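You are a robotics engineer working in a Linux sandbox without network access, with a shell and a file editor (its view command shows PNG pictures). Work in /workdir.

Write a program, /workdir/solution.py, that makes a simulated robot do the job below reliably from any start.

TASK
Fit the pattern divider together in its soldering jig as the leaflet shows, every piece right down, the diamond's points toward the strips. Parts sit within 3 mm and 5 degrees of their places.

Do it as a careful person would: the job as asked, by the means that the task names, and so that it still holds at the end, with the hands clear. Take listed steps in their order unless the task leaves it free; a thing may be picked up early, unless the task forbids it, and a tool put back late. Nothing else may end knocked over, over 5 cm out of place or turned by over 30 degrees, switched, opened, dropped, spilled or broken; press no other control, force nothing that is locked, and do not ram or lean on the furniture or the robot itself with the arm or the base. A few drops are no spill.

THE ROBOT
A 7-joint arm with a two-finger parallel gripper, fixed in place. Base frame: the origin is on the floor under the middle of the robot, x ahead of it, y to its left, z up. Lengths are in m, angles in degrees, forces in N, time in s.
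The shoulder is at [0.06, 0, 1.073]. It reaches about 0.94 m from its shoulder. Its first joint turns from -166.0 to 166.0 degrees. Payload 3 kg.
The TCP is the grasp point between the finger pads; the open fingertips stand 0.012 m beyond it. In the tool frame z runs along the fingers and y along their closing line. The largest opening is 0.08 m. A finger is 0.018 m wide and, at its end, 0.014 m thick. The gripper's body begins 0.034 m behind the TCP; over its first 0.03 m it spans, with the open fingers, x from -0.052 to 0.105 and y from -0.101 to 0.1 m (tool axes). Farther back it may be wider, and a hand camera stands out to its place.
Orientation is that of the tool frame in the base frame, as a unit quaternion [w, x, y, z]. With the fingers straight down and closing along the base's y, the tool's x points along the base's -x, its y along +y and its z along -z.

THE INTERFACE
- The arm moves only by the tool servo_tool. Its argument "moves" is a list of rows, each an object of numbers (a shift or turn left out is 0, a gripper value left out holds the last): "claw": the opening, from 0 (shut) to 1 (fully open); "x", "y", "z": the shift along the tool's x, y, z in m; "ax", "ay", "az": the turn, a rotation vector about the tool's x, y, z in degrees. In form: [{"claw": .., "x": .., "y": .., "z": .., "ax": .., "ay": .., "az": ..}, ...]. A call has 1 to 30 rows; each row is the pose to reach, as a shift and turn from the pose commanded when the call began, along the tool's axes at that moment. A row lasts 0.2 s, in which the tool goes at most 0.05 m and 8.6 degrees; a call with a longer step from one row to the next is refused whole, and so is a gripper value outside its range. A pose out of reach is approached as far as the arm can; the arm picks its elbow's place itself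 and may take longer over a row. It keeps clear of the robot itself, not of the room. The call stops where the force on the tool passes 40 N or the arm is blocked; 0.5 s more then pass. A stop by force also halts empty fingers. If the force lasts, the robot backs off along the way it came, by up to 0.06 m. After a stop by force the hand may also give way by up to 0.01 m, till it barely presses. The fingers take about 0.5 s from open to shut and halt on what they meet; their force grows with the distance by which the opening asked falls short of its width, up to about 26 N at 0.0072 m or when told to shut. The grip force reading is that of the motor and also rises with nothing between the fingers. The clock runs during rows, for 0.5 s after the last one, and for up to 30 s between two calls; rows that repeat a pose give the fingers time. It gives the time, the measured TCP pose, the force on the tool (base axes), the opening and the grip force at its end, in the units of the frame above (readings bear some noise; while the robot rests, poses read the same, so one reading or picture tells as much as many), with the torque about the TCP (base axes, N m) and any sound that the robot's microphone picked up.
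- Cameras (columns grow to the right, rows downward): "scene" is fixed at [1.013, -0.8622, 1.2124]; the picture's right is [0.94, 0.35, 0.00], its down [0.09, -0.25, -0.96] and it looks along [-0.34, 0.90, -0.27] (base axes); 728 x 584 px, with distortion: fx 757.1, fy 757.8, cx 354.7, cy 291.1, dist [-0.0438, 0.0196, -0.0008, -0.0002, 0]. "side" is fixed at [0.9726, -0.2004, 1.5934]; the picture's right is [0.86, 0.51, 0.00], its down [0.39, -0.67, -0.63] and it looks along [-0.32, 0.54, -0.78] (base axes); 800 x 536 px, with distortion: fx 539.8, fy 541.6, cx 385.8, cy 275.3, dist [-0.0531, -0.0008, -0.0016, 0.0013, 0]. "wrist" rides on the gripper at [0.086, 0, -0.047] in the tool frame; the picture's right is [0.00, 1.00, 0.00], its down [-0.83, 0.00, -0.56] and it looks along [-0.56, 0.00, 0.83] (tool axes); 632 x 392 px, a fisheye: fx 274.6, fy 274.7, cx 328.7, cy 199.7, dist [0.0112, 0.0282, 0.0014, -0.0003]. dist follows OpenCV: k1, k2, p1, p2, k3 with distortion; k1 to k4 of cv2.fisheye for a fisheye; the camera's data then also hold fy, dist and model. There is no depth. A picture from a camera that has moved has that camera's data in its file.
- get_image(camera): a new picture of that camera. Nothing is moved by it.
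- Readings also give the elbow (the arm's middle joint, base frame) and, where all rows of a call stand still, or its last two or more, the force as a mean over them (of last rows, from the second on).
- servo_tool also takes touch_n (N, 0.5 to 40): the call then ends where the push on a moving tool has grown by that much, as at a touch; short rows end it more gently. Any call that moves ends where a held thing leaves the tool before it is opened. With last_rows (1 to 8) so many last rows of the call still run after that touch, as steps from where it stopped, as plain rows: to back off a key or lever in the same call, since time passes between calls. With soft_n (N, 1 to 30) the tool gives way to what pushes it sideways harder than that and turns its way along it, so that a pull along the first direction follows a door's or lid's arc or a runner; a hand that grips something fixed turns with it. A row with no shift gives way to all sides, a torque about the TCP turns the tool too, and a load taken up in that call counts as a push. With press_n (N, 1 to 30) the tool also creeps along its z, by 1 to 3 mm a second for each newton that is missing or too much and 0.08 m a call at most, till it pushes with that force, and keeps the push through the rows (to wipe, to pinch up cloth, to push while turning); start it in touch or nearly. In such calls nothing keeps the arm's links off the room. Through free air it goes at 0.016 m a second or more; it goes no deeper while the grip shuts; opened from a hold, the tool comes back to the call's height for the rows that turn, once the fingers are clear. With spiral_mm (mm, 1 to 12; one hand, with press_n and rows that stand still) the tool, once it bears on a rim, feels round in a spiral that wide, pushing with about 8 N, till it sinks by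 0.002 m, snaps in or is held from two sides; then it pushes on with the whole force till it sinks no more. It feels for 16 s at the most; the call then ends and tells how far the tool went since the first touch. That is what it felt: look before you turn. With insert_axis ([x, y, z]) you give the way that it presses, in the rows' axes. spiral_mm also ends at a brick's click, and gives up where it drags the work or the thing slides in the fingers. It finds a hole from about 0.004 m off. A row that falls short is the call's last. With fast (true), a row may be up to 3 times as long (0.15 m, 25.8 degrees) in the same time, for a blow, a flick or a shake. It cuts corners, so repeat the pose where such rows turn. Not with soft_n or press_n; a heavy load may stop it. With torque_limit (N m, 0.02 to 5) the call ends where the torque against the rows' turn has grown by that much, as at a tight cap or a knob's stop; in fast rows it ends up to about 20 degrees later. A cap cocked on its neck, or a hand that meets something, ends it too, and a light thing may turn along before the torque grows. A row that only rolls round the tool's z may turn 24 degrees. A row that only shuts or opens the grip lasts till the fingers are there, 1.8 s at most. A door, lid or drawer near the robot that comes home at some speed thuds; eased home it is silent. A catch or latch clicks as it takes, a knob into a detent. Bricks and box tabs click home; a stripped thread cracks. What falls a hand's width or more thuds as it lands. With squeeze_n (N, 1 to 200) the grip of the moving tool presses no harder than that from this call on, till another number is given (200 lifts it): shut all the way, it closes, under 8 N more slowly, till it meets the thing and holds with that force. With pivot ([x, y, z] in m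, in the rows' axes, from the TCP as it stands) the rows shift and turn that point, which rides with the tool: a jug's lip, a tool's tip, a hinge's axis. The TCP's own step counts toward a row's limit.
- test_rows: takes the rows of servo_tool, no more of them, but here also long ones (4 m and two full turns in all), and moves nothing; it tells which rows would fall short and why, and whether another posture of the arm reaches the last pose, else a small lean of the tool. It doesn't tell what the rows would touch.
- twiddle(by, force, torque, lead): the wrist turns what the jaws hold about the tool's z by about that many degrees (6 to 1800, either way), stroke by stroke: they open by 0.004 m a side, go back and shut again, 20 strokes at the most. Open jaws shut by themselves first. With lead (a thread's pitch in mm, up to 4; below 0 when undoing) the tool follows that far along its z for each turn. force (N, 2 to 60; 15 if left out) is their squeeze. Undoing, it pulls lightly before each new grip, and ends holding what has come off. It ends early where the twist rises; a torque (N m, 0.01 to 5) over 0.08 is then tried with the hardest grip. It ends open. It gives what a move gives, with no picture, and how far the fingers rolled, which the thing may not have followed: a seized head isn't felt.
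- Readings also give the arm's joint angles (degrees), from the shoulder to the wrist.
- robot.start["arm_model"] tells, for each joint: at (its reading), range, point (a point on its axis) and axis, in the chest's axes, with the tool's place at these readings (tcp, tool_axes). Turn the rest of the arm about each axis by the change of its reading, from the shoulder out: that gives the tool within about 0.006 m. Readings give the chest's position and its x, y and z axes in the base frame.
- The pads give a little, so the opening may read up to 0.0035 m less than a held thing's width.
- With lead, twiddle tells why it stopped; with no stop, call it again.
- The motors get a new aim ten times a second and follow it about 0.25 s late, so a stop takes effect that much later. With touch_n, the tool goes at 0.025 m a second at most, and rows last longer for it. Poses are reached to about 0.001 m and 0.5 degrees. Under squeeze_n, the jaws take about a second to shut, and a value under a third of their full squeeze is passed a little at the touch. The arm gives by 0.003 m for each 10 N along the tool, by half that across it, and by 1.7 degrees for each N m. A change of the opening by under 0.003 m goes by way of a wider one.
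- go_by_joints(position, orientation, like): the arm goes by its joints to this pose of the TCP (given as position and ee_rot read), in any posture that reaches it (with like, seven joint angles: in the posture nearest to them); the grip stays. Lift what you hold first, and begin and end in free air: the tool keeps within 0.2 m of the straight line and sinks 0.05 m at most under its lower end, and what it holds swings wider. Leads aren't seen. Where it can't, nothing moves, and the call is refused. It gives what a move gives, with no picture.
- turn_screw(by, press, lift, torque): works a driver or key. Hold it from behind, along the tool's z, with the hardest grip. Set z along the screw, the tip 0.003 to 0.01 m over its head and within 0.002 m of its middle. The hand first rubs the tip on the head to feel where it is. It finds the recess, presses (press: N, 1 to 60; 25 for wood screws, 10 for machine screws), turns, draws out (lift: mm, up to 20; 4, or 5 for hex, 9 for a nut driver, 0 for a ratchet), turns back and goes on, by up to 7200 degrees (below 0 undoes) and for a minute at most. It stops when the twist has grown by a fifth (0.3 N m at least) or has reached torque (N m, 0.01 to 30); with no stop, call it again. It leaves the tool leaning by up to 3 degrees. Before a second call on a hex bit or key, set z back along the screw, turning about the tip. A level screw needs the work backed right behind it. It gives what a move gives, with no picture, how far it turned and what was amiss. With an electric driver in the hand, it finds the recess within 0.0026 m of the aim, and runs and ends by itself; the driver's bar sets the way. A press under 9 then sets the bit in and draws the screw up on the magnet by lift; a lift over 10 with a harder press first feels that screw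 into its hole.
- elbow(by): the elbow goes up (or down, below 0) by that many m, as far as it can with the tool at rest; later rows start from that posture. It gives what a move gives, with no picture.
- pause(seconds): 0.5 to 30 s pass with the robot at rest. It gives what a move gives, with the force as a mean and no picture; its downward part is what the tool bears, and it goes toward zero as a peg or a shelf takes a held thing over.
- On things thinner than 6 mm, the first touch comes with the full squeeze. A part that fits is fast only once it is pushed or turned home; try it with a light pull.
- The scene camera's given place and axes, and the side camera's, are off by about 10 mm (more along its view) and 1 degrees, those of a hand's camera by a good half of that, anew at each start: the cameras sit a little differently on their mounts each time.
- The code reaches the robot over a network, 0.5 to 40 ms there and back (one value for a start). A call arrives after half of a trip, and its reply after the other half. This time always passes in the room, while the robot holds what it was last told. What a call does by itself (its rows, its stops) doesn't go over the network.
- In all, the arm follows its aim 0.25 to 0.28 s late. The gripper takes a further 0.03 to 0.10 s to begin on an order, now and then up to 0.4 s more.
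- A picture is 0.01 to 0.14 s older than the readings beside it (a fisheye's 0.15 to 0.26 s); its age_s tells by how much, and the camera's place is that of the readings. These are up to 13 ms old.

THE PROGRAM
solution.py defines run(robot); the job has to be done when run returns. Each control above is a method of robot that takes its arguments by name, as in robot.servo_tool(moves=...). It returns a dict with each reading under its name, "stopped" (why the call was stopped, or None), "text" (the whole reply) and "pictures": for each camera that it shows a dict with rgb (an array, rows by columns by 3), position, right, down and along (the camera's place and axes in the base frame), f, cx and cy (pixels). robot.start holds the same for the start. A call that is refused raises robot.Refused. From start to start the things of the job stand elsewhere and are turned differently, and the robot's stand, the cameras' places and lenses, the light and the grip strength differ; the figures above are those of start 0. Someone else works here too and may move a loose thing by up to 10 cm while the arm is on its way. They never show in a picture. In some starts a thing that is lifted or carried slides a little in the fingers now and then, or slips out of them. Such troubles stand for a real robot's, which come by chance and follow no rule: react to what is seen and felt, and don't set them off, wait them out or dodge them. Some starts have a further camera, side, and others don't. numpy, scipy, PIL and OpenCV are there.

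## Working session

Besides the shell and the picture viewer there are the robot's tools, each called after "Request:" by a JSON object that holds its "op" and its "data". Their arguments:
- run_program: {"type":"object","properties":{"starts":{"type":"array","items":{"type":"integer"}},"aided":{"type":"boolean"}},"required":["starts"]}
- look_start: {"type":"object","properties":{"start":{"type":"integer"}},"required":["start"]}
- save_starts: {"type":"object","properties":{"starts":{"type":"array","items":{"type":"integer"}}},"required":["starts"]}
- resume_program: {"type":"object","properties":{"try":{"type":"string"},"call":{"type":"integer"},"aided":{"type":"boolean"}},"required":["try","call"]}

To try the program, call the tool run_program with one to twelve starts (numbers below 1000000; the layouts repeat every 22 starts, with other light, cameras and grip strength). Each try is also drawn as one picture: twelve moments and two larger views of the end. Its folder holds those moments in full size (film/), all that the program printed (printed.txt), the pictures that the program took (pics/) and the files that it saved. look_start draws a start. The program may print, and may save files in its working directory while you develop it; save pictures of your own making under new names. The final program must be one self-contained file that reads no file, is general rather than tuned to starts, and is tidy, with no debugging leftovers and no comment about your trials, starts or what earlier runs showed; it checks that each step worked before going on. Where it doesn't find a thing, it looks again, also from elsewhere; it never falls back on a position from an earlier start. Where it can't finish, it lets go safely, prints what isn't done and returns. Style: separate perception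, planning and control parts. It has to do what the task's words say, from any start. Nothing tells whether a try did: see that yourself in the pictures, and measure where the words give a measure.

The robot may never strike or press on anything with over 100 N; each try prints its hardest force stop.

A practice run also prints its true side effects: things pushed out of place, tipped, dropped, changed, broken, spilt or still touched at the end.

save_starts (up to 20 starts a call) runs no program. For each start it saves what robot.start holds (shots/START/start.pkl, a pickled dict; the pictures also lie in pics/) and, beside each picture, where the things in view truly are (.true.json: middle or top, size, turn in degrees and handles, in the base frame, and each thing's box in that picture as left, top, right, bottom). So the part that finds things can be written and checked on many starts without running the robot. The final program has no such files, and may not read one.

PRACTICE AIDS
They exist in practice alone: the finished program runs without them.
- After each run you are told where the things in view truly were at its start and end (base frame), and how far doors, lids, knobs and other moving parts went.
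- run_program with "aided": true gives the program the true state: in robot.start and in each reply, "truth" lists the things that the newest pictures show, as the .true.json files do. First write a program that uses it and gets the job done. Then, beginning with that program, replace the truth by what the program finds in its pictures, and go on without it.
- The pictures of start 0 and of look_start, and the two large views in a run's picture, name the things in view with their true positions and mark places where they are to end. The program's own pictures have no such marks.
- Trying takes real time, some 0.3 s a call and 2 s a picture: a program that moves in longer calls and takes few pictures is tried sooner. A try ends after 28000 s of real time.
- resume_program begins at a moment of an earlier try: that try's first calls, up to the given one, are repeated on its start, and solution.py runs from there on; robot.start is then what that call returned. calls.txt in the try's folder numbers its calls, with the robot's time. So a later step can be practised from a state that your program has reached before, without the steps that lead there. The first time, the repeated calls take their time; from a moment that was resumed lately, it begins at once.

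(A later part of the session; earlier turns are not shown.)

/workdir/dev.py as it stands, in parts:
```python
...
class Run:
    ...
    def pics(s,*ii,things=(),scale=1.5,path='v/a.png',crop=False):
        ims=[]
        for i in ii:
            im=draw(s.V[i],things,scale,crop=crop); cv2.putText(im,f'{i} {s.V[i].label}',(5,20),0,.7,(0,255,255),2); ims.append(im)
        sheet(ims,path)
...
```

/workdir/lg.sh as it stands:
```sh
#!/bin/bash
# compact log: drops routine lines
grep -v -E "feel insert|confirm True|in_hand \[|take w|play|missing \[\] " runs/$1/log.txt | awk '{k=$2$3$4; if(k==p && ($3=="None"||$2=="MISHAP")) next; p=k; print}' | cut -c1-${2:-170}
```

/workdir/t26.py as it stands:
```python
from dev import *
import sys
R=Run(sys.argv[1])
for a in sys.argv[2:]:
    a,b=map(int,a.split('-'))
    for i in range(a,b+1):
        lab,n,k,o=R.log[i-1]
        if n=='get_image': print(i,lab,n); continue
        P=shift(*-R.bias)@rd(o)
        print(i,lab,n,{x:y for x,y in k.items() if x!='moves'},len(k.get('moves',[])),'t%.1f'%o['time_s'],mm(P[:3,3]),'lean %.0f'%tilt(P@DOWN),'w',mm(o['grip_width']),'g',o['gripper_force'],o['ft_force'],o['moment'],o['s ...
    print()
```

```bash
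cd /workdir; for s in 12 13; do echo == $s; ./lg.sh 018_start$s 160 | head -90; done
```

```text
== 12
36 update [723.  157.1 761.7] missing ['long strip', 'ring'] 13.2s
36 survey q 0.77 jig [586.  392.5 749. ] 126.9 bias [ 1.  -0.9  0. ] mount [ -2.1   0.1 -20.8  -0.4   0.6  -0.2] clutter 27 814.0 36s
36 next_plan seat long strip [422.6 594.2 762. ] tilt 1 cost 0.8 hold [0. 0. 6.] lean 0 roll 0 j7 -76 0.6s
54 next_plan seat long strip [452.3 623.8 762. ] tilt 1 cost 0.8 hold [0. 0. 6.] lean 0 roll 0 j7 -77 0.5s
73 next_plan seat long strip [482.  653.4 762. ] tilt 1 cost 0.9 hold [0. 0. 6.] lean 0 roll 0 j7 -78 0.3s
92 next_plan seat long strip [511.6 683.  762. ] tilt 0 cost 7.9 hold [0. 0. 8.] lean 16 roll 8 j7 -80 0.3s
124 next_plan seat cross strip [752.  350.3 762. ] tilt 1 cost 1.5 hold [ 0.  0. 13.] lean 0 roll 0 j7 -18 0.5s
142 next_plan seat cross strip [781.8 320.9 762. ] tilt 1 cost 1.2 hold [0.  0.  7.1] lean 8 roll 0 j7 -22 0.6s
159 next_plan seat cross strip [811.3 291.2 762. ] tilt 0 cost 4.7 hold [ 0.   0.  14.1] lean 8 roll 4 j7 -23 0.4s
177 next_plan seat cross strip [841.1 261.5 762. ] tilt 1 cost 7.3 hold [ 0.   0.  14.1] lean 8 roll 8 j7 -25 0.3s
185 INJECT cross strip 7 8 [658. 325. 843.]
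187 MISHAP in seat the cross strip is not in the fingers [631.5 334.9 845.1]
199 adopt cross strip [676.4 321.9 758.1] tilt 17 0.97 0.87 0.99
199 next_plan None cross strip
211 next_plan stroke cross strip [676.1 321.3 760.7] tilt 16 by [-121.7  -91.     0. ] lean 10 12.8s
215 feel drag 3 T [ 0.1  0.8 13.1] [-0.2 -0.8  0.8] [-1.  0.  1.]
232 adopt cross strip [635.3 274.4 749.5] tilt 90 1.02 0.96 0.99
232 next_plan stroke cross strip [635.3 274.4 749.5] tilt 90 by [ 19.2 -25.6   0. ] lean 0 1.6s
236 feel drag 3 T [-0.5 -0.8 12.8] [ 0.1 -0.3 -0.8] [ 0. -2. -2.]
253 update [654.5 248.8 749.5] missing ['cross strip'] 4.1s
265 adopt cross strip [651.9 254.6 749.1] tilt 91 0.99 0.94 0.99
265 next_plan park ring [432.5 519.1 762. ] tilt 0 cost 0.1 hold [ 0.  0. 15.] lean 0 roll 0 j7 -36 2.2s
277 feel set_down 3 T [-0.2  0.6  7.8] [ 1.   0.  -0.4] [ 4. -1.  2.]
292 adopt ring [764.7 338.6 761.9] tilt 0 1.13 1.14 0.65
292 next_plan erect cross strip [651.9 254.6 749.1] tilt 91 cost 25.9 hold [  0.  -12.6   0. ] lean 90 roll 0 j7 -16 0.5s
299 feel take 3 T [-0.4  0.1  2.9] [ 0.5 -1.1  1. ] [-5. -2.  2.]
302 MISHAP in set_down the cross strip is not in the fingers [650.3 255.  797. ]
315 adopt cross strip [646.2 257.8 749.8] tilt 90 0.97 0.99 1.00
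315 next_plan stroke cross strip [646.2 257.8 749.8] tilt 90 by [  9.3 -13.1   0. ] lean 0 1.9s
319 feel drag 3 T [-0.2  0.5 12.4] [-0.4 -0.2  0.9] [-2. -2. -3.]
335 adopt cross strip [652.8 249.9 749.8] tilt 89 0.98 1.01 1.00
335 next_plan erect cross strip [652.8 249.9 749.8] tilt 89 cost 21.9 hold [  0. -11.   0.] lean 90 roll 0 j7 -13 0.2s
342 feel take 3 T [-0.6  1.8  2.6] [-0.8 -0.2 -0.4] [0. 1. 0.]
348 feel set_down 3 T [0.1 1.  7.9] [ 0.1  0.3 -0.4] [-1. -1. -1.]
350 feel erect 5 - [-0.1 -0.5 -0. ] [-0.6 -0.3  0.2] [-2.  2.  0.]
352 feel erect 3 T [-0.2  1.   3.2] [-0.2 -0.7  0. ] [-2. -1.  2.]
354 feel erect 5 - [-0.5 -0.2 -0. ] [ 0.4 -0.3 -0.3] [ 0. -1.  2.]
355    erect grip 9.0 -> 8.4 [-0.2  0.9 -0.5]
357    erect grip 0 -> 1.0 [-0.3  0.   0.1]
379 next_plan seat ring [390.  421.5 762.1] tilt 0 cost 0.1 hold [ 0.  0. 15.] lean 0 roll 0 j7 -23 0.1s
397 next_plan seat ring [622.7 172.2 761.9] tilt 0 cost 0.0 hold [ 0.  0. 15.] lean 0 roll 0 j7 -28 0.1s
405 INJECT ring 7 10 [606. 346. 843.]
407 MISHAP in seat the ring is not in the fingers [595.5 460.8 841.7]
419 adopt ring [607.2 320.7 808.1] tilt 0 1.12 1.13 0.62
419 next_plan seat ring [607.2 320.7 808.1] tilt 0 cost 0.1 hold [ 0.  0. 15.] lean 0 roll 0 j7 -30 0.0s
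437 next_plan seat ring [267.8 590.6 762. ] tilt 0 cost 0.1 hold [ 0.  0. 15.] lean 0 roll 0 j7 -34 0.0s
445 INJECT ring 6 14 [389. 486. 815.]
457 next_plan seat ring [764.7 338.6 761.9] tilt 0 cost 0.2 hold [ 0.  0. 15.] lean 0 roll 0 j7 -49 0.0s
465 INJECT ring 9 9 [516. 403. 842.]
467 MISHAP in seat the ring is not in the fingers [517.1 402.7 840.7]
479 adopt ring [547.8 391.3 807.6] tilt 0 1.15 1.14 0.62
479 next_plan seat ring [547.8 391.3 807.6] tilt 0 cost 0.1 hold [ 0.  0. 15.] lean 0 roll 0 j7 -36 0.0s
487 INJECT ring 2 2 [517. 404. 843.]
489 MISHAP in seat the ring is not in the fingers [516.4 405.3 843.1]
501 adopt ring [518.9 401.4 793.5] tilt 41 1.05 1.06 0.74
501 next_plan seat ring [518.9 401.4 793.5] tilt 41 cost 2.2 hold [ 0.  0. 15.] lean 0 roll 0 j7 -67 0.1s
512 jig_in_place False
525 move_jig [575.8 401.6 749. ] 122.07120168841203
547 next_plan seat diamond [741.2 123.8 762. ] tilt 1 cost 0.4 hold [ 0.  0. 15.] lean 0 roll 0 j7 3 0.0s
555 INJECT diamond 6 11 [666. 251. 830.]
557 MISHAP in seat the diamond is not in the fingers [606.  351.2 845.4]
569 adopt diamond [674.5 240.3 761.9] tilt 1 1.04 1.09 0.58
569 next_plan seat diamond [674.5 240.3 761.9] tilt 1 cost 0.4 hold [ 0.  0. 15.] lean 0 roll 0 j7 -14 0.0s
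577 INJECT diamond 7 7 [590. 379. 843.]
579 MISHAP in seat the diamond is not in the fingers [579.2 401.6 842.4]
591 adopt diamond [605.1 364.4 781.9] tilt 0 1.12 1.10 0.54
591 next_plan None diamond
== 13
36 update [750.5 190.5 765. ] missing ['long strip', 'ring'] 13.6s
36 survey q 0.75 jig [608.4 422.8 749.2] 135.0 bias [-0.4  1.4  0. ] mount [ 1.5 -0.4 -7.2 -0.2  0.1 -0.2] clutter 85 830.9 33s
36 next_plan seat long strip [423.7 591.6 762.2] tilt 0 cost 0.8 hold [0. 0. 6.] lean 0 roll 0 j7 -77 0.5s
51 next_plan seat long strip [453.4 621.2 762.2] tilt 0 cost 0.8 hold [0. 0. 6.] lean 0 roll 0 j7 -77 0.5s
69 next_plan seat long strip [483.1 650.9 762.2] tilt 0 cost 0.8 hold [0. 0. 6.] lean 0 roll 0 j7 -78 0.3s
86 next_plan seat long strip [512.8 680.6 762.1] tilt 0 cost 6.8 hold [0.  0.  7.1] lean 8 roll 8 j7 -80 0.1s
118 next_plan seat cross strip [753.6 348.5 762.1] tilt 1 cost 1.4 hold [ 0.  0. 13.] lean 0 roll 0 j7 -18 0.5s
134 next_plan seat cross strip [783.2 318.9 762.2] tilt 0 cost 1.1 hold [0.  0.  7.1] lean 8 roll 0 j7 -22 0.3s
142 INJECT cross strip 4 8 [711. 365. 836.]
144 MISHAP in seat the cross strip is not in the fingers [614.7 426.2 835.6]
156 adopt cross strip [729.  353.4 761.3] tilt 0 1.03 0.94 0.95
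156 next_plan seat cross strip [729.  353.4 761.3] tilt 0 cost 1.3 hold [ 0.  0. 13.] lean 0 roll 0 j7 -17 0.4s
165 INJECT cross strip 5 6 [613. 425. 841.]
167 MISHAP in seat the cross strip is not in the fingers [590.3 440.7 841.5]
179 adopt cross strip [627.  420.3 796.2] tilt 89 1.14 1.07 1.00
179 next_plan erect cross strip [627.  420.3 796.2] tilt 89 cost 21.2 hold [ 0. -7.  0.] lean 90 roll 0 j7 -8 0.2s
191 feel set_down 3 T [ 0.1 -0.4  8.8] [-0.3  0.3  0.1] [-1.  0.  0.]
193 feel erect 5 - [-0.1  0.3  0.1] [ 0.   0.4 -0.1] [0. 0. 1.]
195 feel erect 3 T [0.2 0.7 3.2] [ 0.2  0.3 -0.4] [-1.  0. -1.]
197 feel erect 5 - [ 0.1 -0.8 -0.5] [ 0.4 -0.5 -0.7] [-1.  0. -1.]
198    erect grip 9.0 -> 7.7 [-0.1 -0.6  1.2]
200    erect grip 0 -> 1.3 [-0.8  0.2 -1.3]
210 next_plan seat cross strip [812.9 289.1 762.2] tilt 0 cost 2.1 hold [ 0.   0.  14.1] lean 8 roll 0 j7 -25 0.2s
218 MISHAP in seat the cross strip is not in the fingers [812.4 289.  806.2]
232 adopt cross strip [812.3 288.9 762.1] tilt 0 1.04 0.91 0.97
232 next_plan seat cross strip [812.3 288.9 762.1] tilt 0 cost 2.1 hold [ 0.   0.  14.1] lean 8 roll 0 j7 -25 0.1s
248 next_plan seat cross strip [842.1 259.6 762.1] tilt 1 cost 3.3 hold [ 0.  0. 15.] lean 16 roll 0 j7 -28 0.1s
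278 next_plan seat ring [644.4 177.3 761.8] tilt 0 cost 0.0 hold [ 0.  0. 15.] lean 0 roll 0 j7 -28 0.1s
286 INJECT ring 6 9 [667. 341. 843.]
288 MISHAP in seat the ring is not in the fingers [678.1 421.2 844.3]
300 adopt ring [683.3 299.3 772.1] tilt 90 1.06 1.07 0.70
300 next_plan seat ring [391.2 431.9 762.1] tilt 0 cost 0.1 hold [ 0.  0. 15.] lean 0 roll 0 j7 -23 4.0s
308 INJECT ring 7 10 [593. 426. 844.]
310 MISHAP in seat the ring is not in the fingers [680.1 423.8 843.5]
322 adopt ring [568.4 427.9 808.1] tilt 0 1.18 1.17 0.65
322 next_plan seat ring [568.4 427.9 808.1] tilt 0 cost 0.1 hold [ 0.  0. 15.] lean 0 roll 0 j7 -35 0.0s
340 next_plan seat ring [313.5 556.3 762.5] tilt 0 cost 0.1 hold [ 0.  0. 15.] lean 0 roll 0 j7 -24 2.9s
358 next_plan seat ring [235.7 595.  759.2] tilt 15 cost 0.4 hold [ 0.  0. 15.] lean 0 roll 0 j7 -58 3.9s
366 INJECT ring 14 16 [538. 398. 845.]
368 MISHAP in seat the ring is not in the fingers [608.9 351.3 843.3]
380 adopt ring [541.6 428.  791.3] tilt 91 1.03 1.04 0.77
380 next_plan park ring [541.6 428.  791.3] tilt 91 cost 25.4 hold [3.9 0.  0.7] lean 80 roll 0 j7 -4 4.7s
390 MISHAP in set_down the arm was stopped: stopped in row 12: the force on the tool passed its limit at 46 N (the readings are from after the stop); the comman
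404 confirm False ring [683.5 299.2 772. ] 0.33 0.35 0.13 1034 
404 adopt ring [617.5 356.7 791.4] tilt 90 0.93 0.94 0.61
404 update [701.2 215.5 833.9] missing ['ring'] 0.8s
416 confirm False long strip [626.1 440.7 782.2] 0.44 0.36 0.00 1942 [ 0.3 -0.   0.   0.1]
416 confirm False long strip [590.6 405.3 782.1] 0.21 0.23 0.00 1578 [ 0.3 -0.   0.   0. ]
416 confirm False long strip [555.2 370.5 782.1] 0.28 0.34 0.00 1754 [ 0.8 -0.1  0.7  0.1]
416 confirm False cross strip [555.6 476.1 782.2] 0.35 0.20 0.88 1407 [0.3 0.  1.1 0.1]
416 confirm False cross strip [590.8 440.7 782.2] 0.20 0.25 0.71 1787 [ 0.3 -0.   0.2  0.1]
416 confirm False cross strip [625.9 405.6 782.1] 0.31 0.22 0.77 1789 [0.5 0.  1.3 0.2]
416 confirm False cross strip [662.  370.  782.1] 0.37 0.35 0.89 1440 [ 0.6 -0.   0.2  0.2]
416 confirm False ring [608.5 493.5 782.2] 0.38 0.41 0.43 1113 [0. 0. 0. 0.]
416 adopt ring [618.4 485.8 782.1] tilt 0 1.17 1.14 0.72
416 update [541.6 428.  791.3] missing ['long strip', 'cross strip', 'ring'] 5.4s
428 adopt cross strip [642.1 313.1 813.6] tilt 23 1.09 0.99 0.90
428 adopt cross strip [690.3 324.5 806.2] tilt 20 1.04 0.95 0.95
428 update [608.4 422.8 749.2] missing ['long strip', 'cross strip', 'ring'] 6.9s
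441 adopt ring [696.1 279.8 770.8] tilt 90 0.93 0.95 0.64
441 adopt long strip [728.7 258.  778. ] tilt 10 1.05 0.97 0.54
441 adopt long strip [705.1 353.2 793.9] tilt 22 0.97 0.89 0.50
441 update [761.  224.7 749.2] missing ['long strip', 'cross strip'] 6.7s
453 update [455.9 620.8 749.2] missing ['long strip', 'cross strip'] 4.2s
466 update [864.8  90.1 749.2] missing ['long strip', 'cross strip'] 3.2s
479 update [352.1 755.5 749.2] missing ['long strip', 'cross strip'] 3.3s
492 update [481.7 325.1 749.2] missing ['long strip', 'cross strip'] 4.7s
505 update [634.3 127.1 749.2] missing ['long strip', 'cross strip'] 5.4s
517 update [329.1 523.2 749.2] missing ['long strip', 'cross strip'] 6.5s
530 update [738.   -7.6 749.2] missing ['long strip', 'cross strip'] 4.7s
543 update [225.4 657.8 749.2] missing ['long strip', 'cross strip'] 3.5s
556 adopt long strip [715.3 306.7 777.3] tilt 18 0.96 0.81 0.41
556 update [608.4 422.8 749.2] missing ['cross strip'] 4.9s
569 update [608.4 422.8 749.2] missing ['cross strip'] 2.1s
581 adopt cross strip [783.2 345.1 772.5] tilt 8 0.97 0.92 0.99
581 update [761.  224.7 749.2] missing ['cross strip'] 3.2s
593 update [455.9 620.8 749.2] missing ['cross strip'] 2.3s
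606 update [864.8  90.1 749.2] missing ['cross strip'] 1.6s
619 update [352.1 755.5 749.2] missing ['cross strip'] 1.4s
632 update [481.7 325.1 749.2] missing ['cross strip'] 3.2s
644 adopt cross strip [752.1 311.5 787.4] tilt 132 0.87 0.78 0.72
644 next_plan seat long strip [704.9 353.6 793.6] tilt 22 cost 3.2 hold [0.  0.  7.1] lean 8 roll 0 j7 15 0.2s
662 next_plan None long strip
675 confirm False cross strip [641.9 313.3 813.7] 0.30 0.33 0.57 2111 
675 confirm False cross strip [690.4 324.8 806.2] 0.30 0.33 0.46 2017 
675 confirm False long strip [728.7 257.8 778.2] 0.16 0.11 0.00 2260 
675 confirm False long strip [715.3 306.8 778. ] 0.48 0.49 0.53 2183 
675 confirm False cross strip [783.2 345.1 772.5] 0.24 0.17 0.49 1609 
675 confirm False cross strip [752.1 311.5 787.4] 0.22 0.23 0.43 2063 
675 adopt long strip [713.9 306.3 776. ] tilt 41 1.01 1.00 0.51
```

View /workdir/runs/018_start13/film.png

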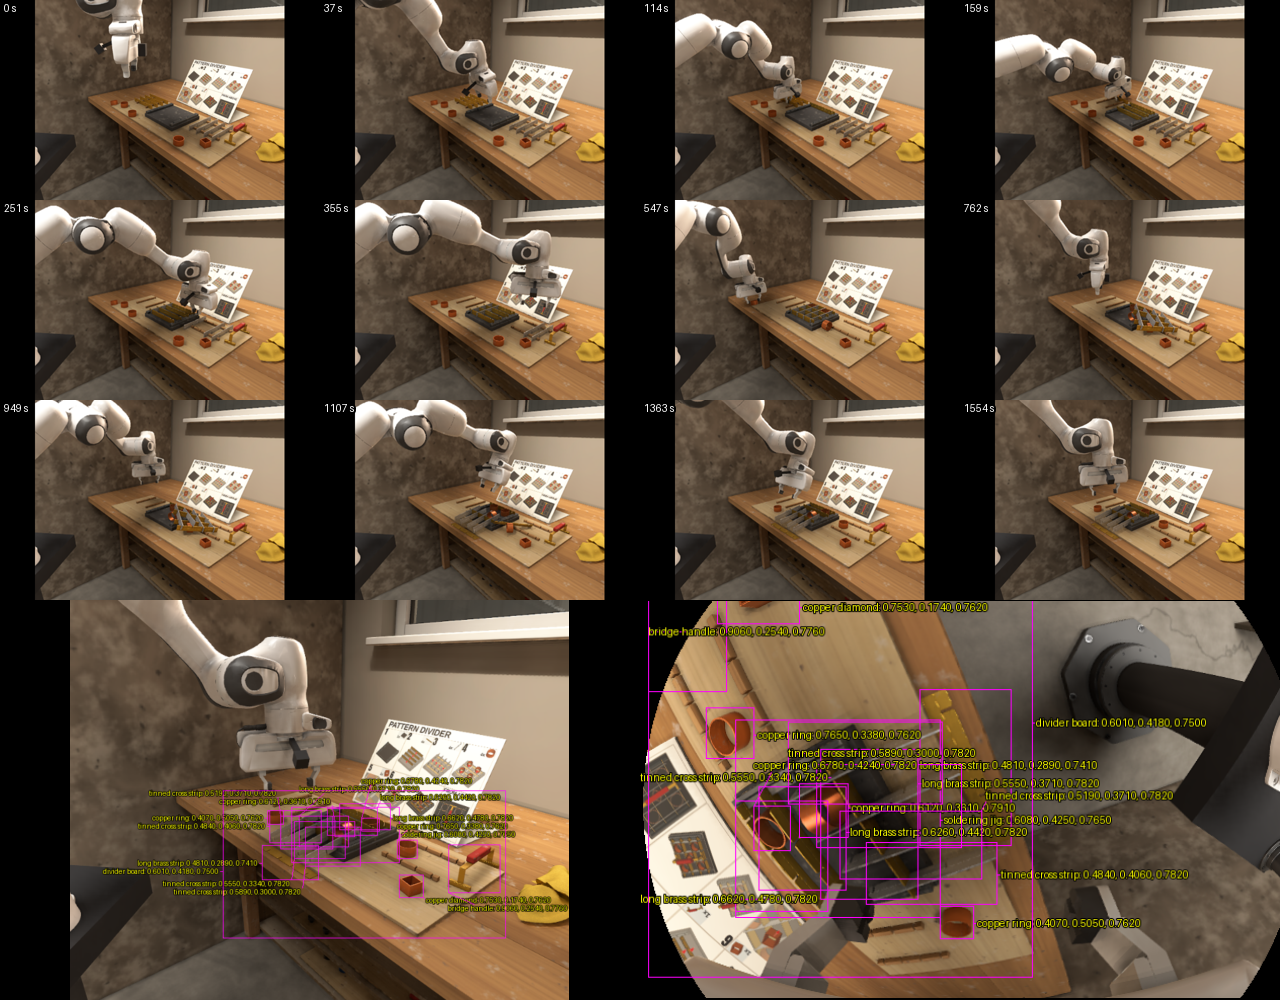

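```bash
cd /workdir && python3 t26.py 018_start13 381-391 | cut -c1-200; python3 t26.py 018_start12 502-512 | cut -c1-200; python3 - <<'E'
from dev import *
R=Run('018_start13'); print([i for i in R.V if 365<i<405])
R.pics(*[i for i in R.V if 370<i<392][-3:],scale=1.3,path='v/a.png')
R=Run('018_start12'); R.pics(*[i for i in R.V if 495<i<514][-3:],*[i for i in R.V if 580<i<592][:3],scale=1,path='v/b.png')
E
```

```text
381 approach servo_tool {} 10 t578.8 [536.  422.5 844.1] lean 9 w 60.2 g 0.1 [-0.3, 0.0, -0.3] [-0.02, 0.0, 0.01] None 
382 approach pause {'seconds': 0.6} 0 t579.9 [536.2 422.2 844.2] lean 9 w 60.2 g 0.1 [0.1, -0.5, 0.4] [-0.02, -0.05, -0.01] None 
383 approach get_image
384 take servo_tool {} 3 t581.1 [538.  424.5 818. ] lean 9 w 60.2 g 0.2 [-0.2, -0.2, -0.6] [0.02, 0.0, 0.03] None 
385 take servo_tool {'touch_n': 5} 5 t582.6 [541.2 426.7 801.2] lean 10 w 60.2 g 0.1 [-0.3, -0.6, 0.5] [0.01, -0.01, 0.01] None 
386 take servo_tool {'touch_n': 5} 4 t584.0 [540.7 428.1 795.7] lean 10 w 60.2 g 0.1 [-0.3, 0.4, 0.9] [0.0, 0.04, 0.05] None 
387 take servo_tool {'squeeze_n': 200} 3 t589.9 [541.  427.8 795.7] lean 9 w 49.9 g 40.3 [-0.3, 0.4, -0.6] [0.0, -0.15, 0.05] None 
388 set_down servo_tool {} 5 t591.5 [541.3 427.2 847.8] lean 9 w 49.9 g 40.3 [0.7, -1.0, -5.3] [0.04, 0.27, -0.01] None 
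389 set_down servo_tool {} 13 t594.4 [444.4 483.7 815.9] lean 42 w 61.3 g 12.1 [3.3, -2.1, -3.3] [0.05, -0.15, -0.39] stopped in row 12: the force on the tool passed its limit at 46 N (the readings ar
390 set_down servo_tool {'squeeze_n': 200} 3 t600.3 [448.3 481.8 818.2] lean 43 w 57.7 g 39.9 [6.5, -6.3, 2.4] [0.22, -0.45, -0.91] None 
391 set_down servo_tool {} 2 t602.0 [446.9 482.5 838.8] lean 43 w 53.5 g 40.0 [6.5, -3.9, 0.8] [0.15, -0.27, -0.56] None 

502 approach servo_tool {} 7 t796.5 [493.  432.9 842.1] lean 41 w 59.6 g 0.1 [0.4, -0.1, -0.6] [-0.03, 0.01, 0.01] None 
503 approach pause {'seconds': 0.6} 0 t797.6 [493.4 433.  841.2] lean 41 w 59.6 g 0.1 [0.7, 0.3, 0.5] [-0.01, 0.01, 0.01] None 
504 approach get_image
505 take servo_tool {} 3 t798.9 [502.1 423.5 823.6] lean 41 w 59.6 g 0.0 [0.9, 0.2, 1.1] [0.01, 0.07, -0.05] None 
506 take servo_tool {'touch_n': 5} 5 t800.4 [510.9 412.8 808.8] lean 41 w 59.6 g 0.2 [0.1, -0.4, 0.2] [0.02, 0.01, -0.05] None 
507 take servo_tool {'touch_n': 5} 3 t801.5 [513.4 409.2 804.8] lean 41 w 59.6 g 0.0 [0.2, -0.5, -0.4] [0.03, 0.0, 0.0] None 
508 take servo_tool {'squeeze_n': 200} 3 t807.5 [512.3 408.8 804.9] lean 41 w 48.0 g 45.2 [-3.0, -2.8, 1.9] [-0.03, 0.09, 0.17] None 
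509 seat servo_tool {} 5 t809.2 [515.8 404.8 854.9] lean 42 w 47.6 g 44.8 [2.7, -4.3, -7.1] [-0.13, 0.18, -0.05] None 
510 seat servo_tool {} 11 t811.9 [512.5 407.1 849.1] lean 1 w 43.6 g 44.7 [-0.1, 0.1, 0.3] [0.01, 0.0, 0.0] None 
511 inspect pause {'seconds': 0.6} 0 t813.0 [512.5 407.  849. ] lean 1 w 43.6 g 45.2 [-1.2, 0.7, 0.4] [0.0, -0.01, 0.02] None 
512 inspect get_image

[371, 374, 377, 380, 383, 395, 398, 401, 404]
```

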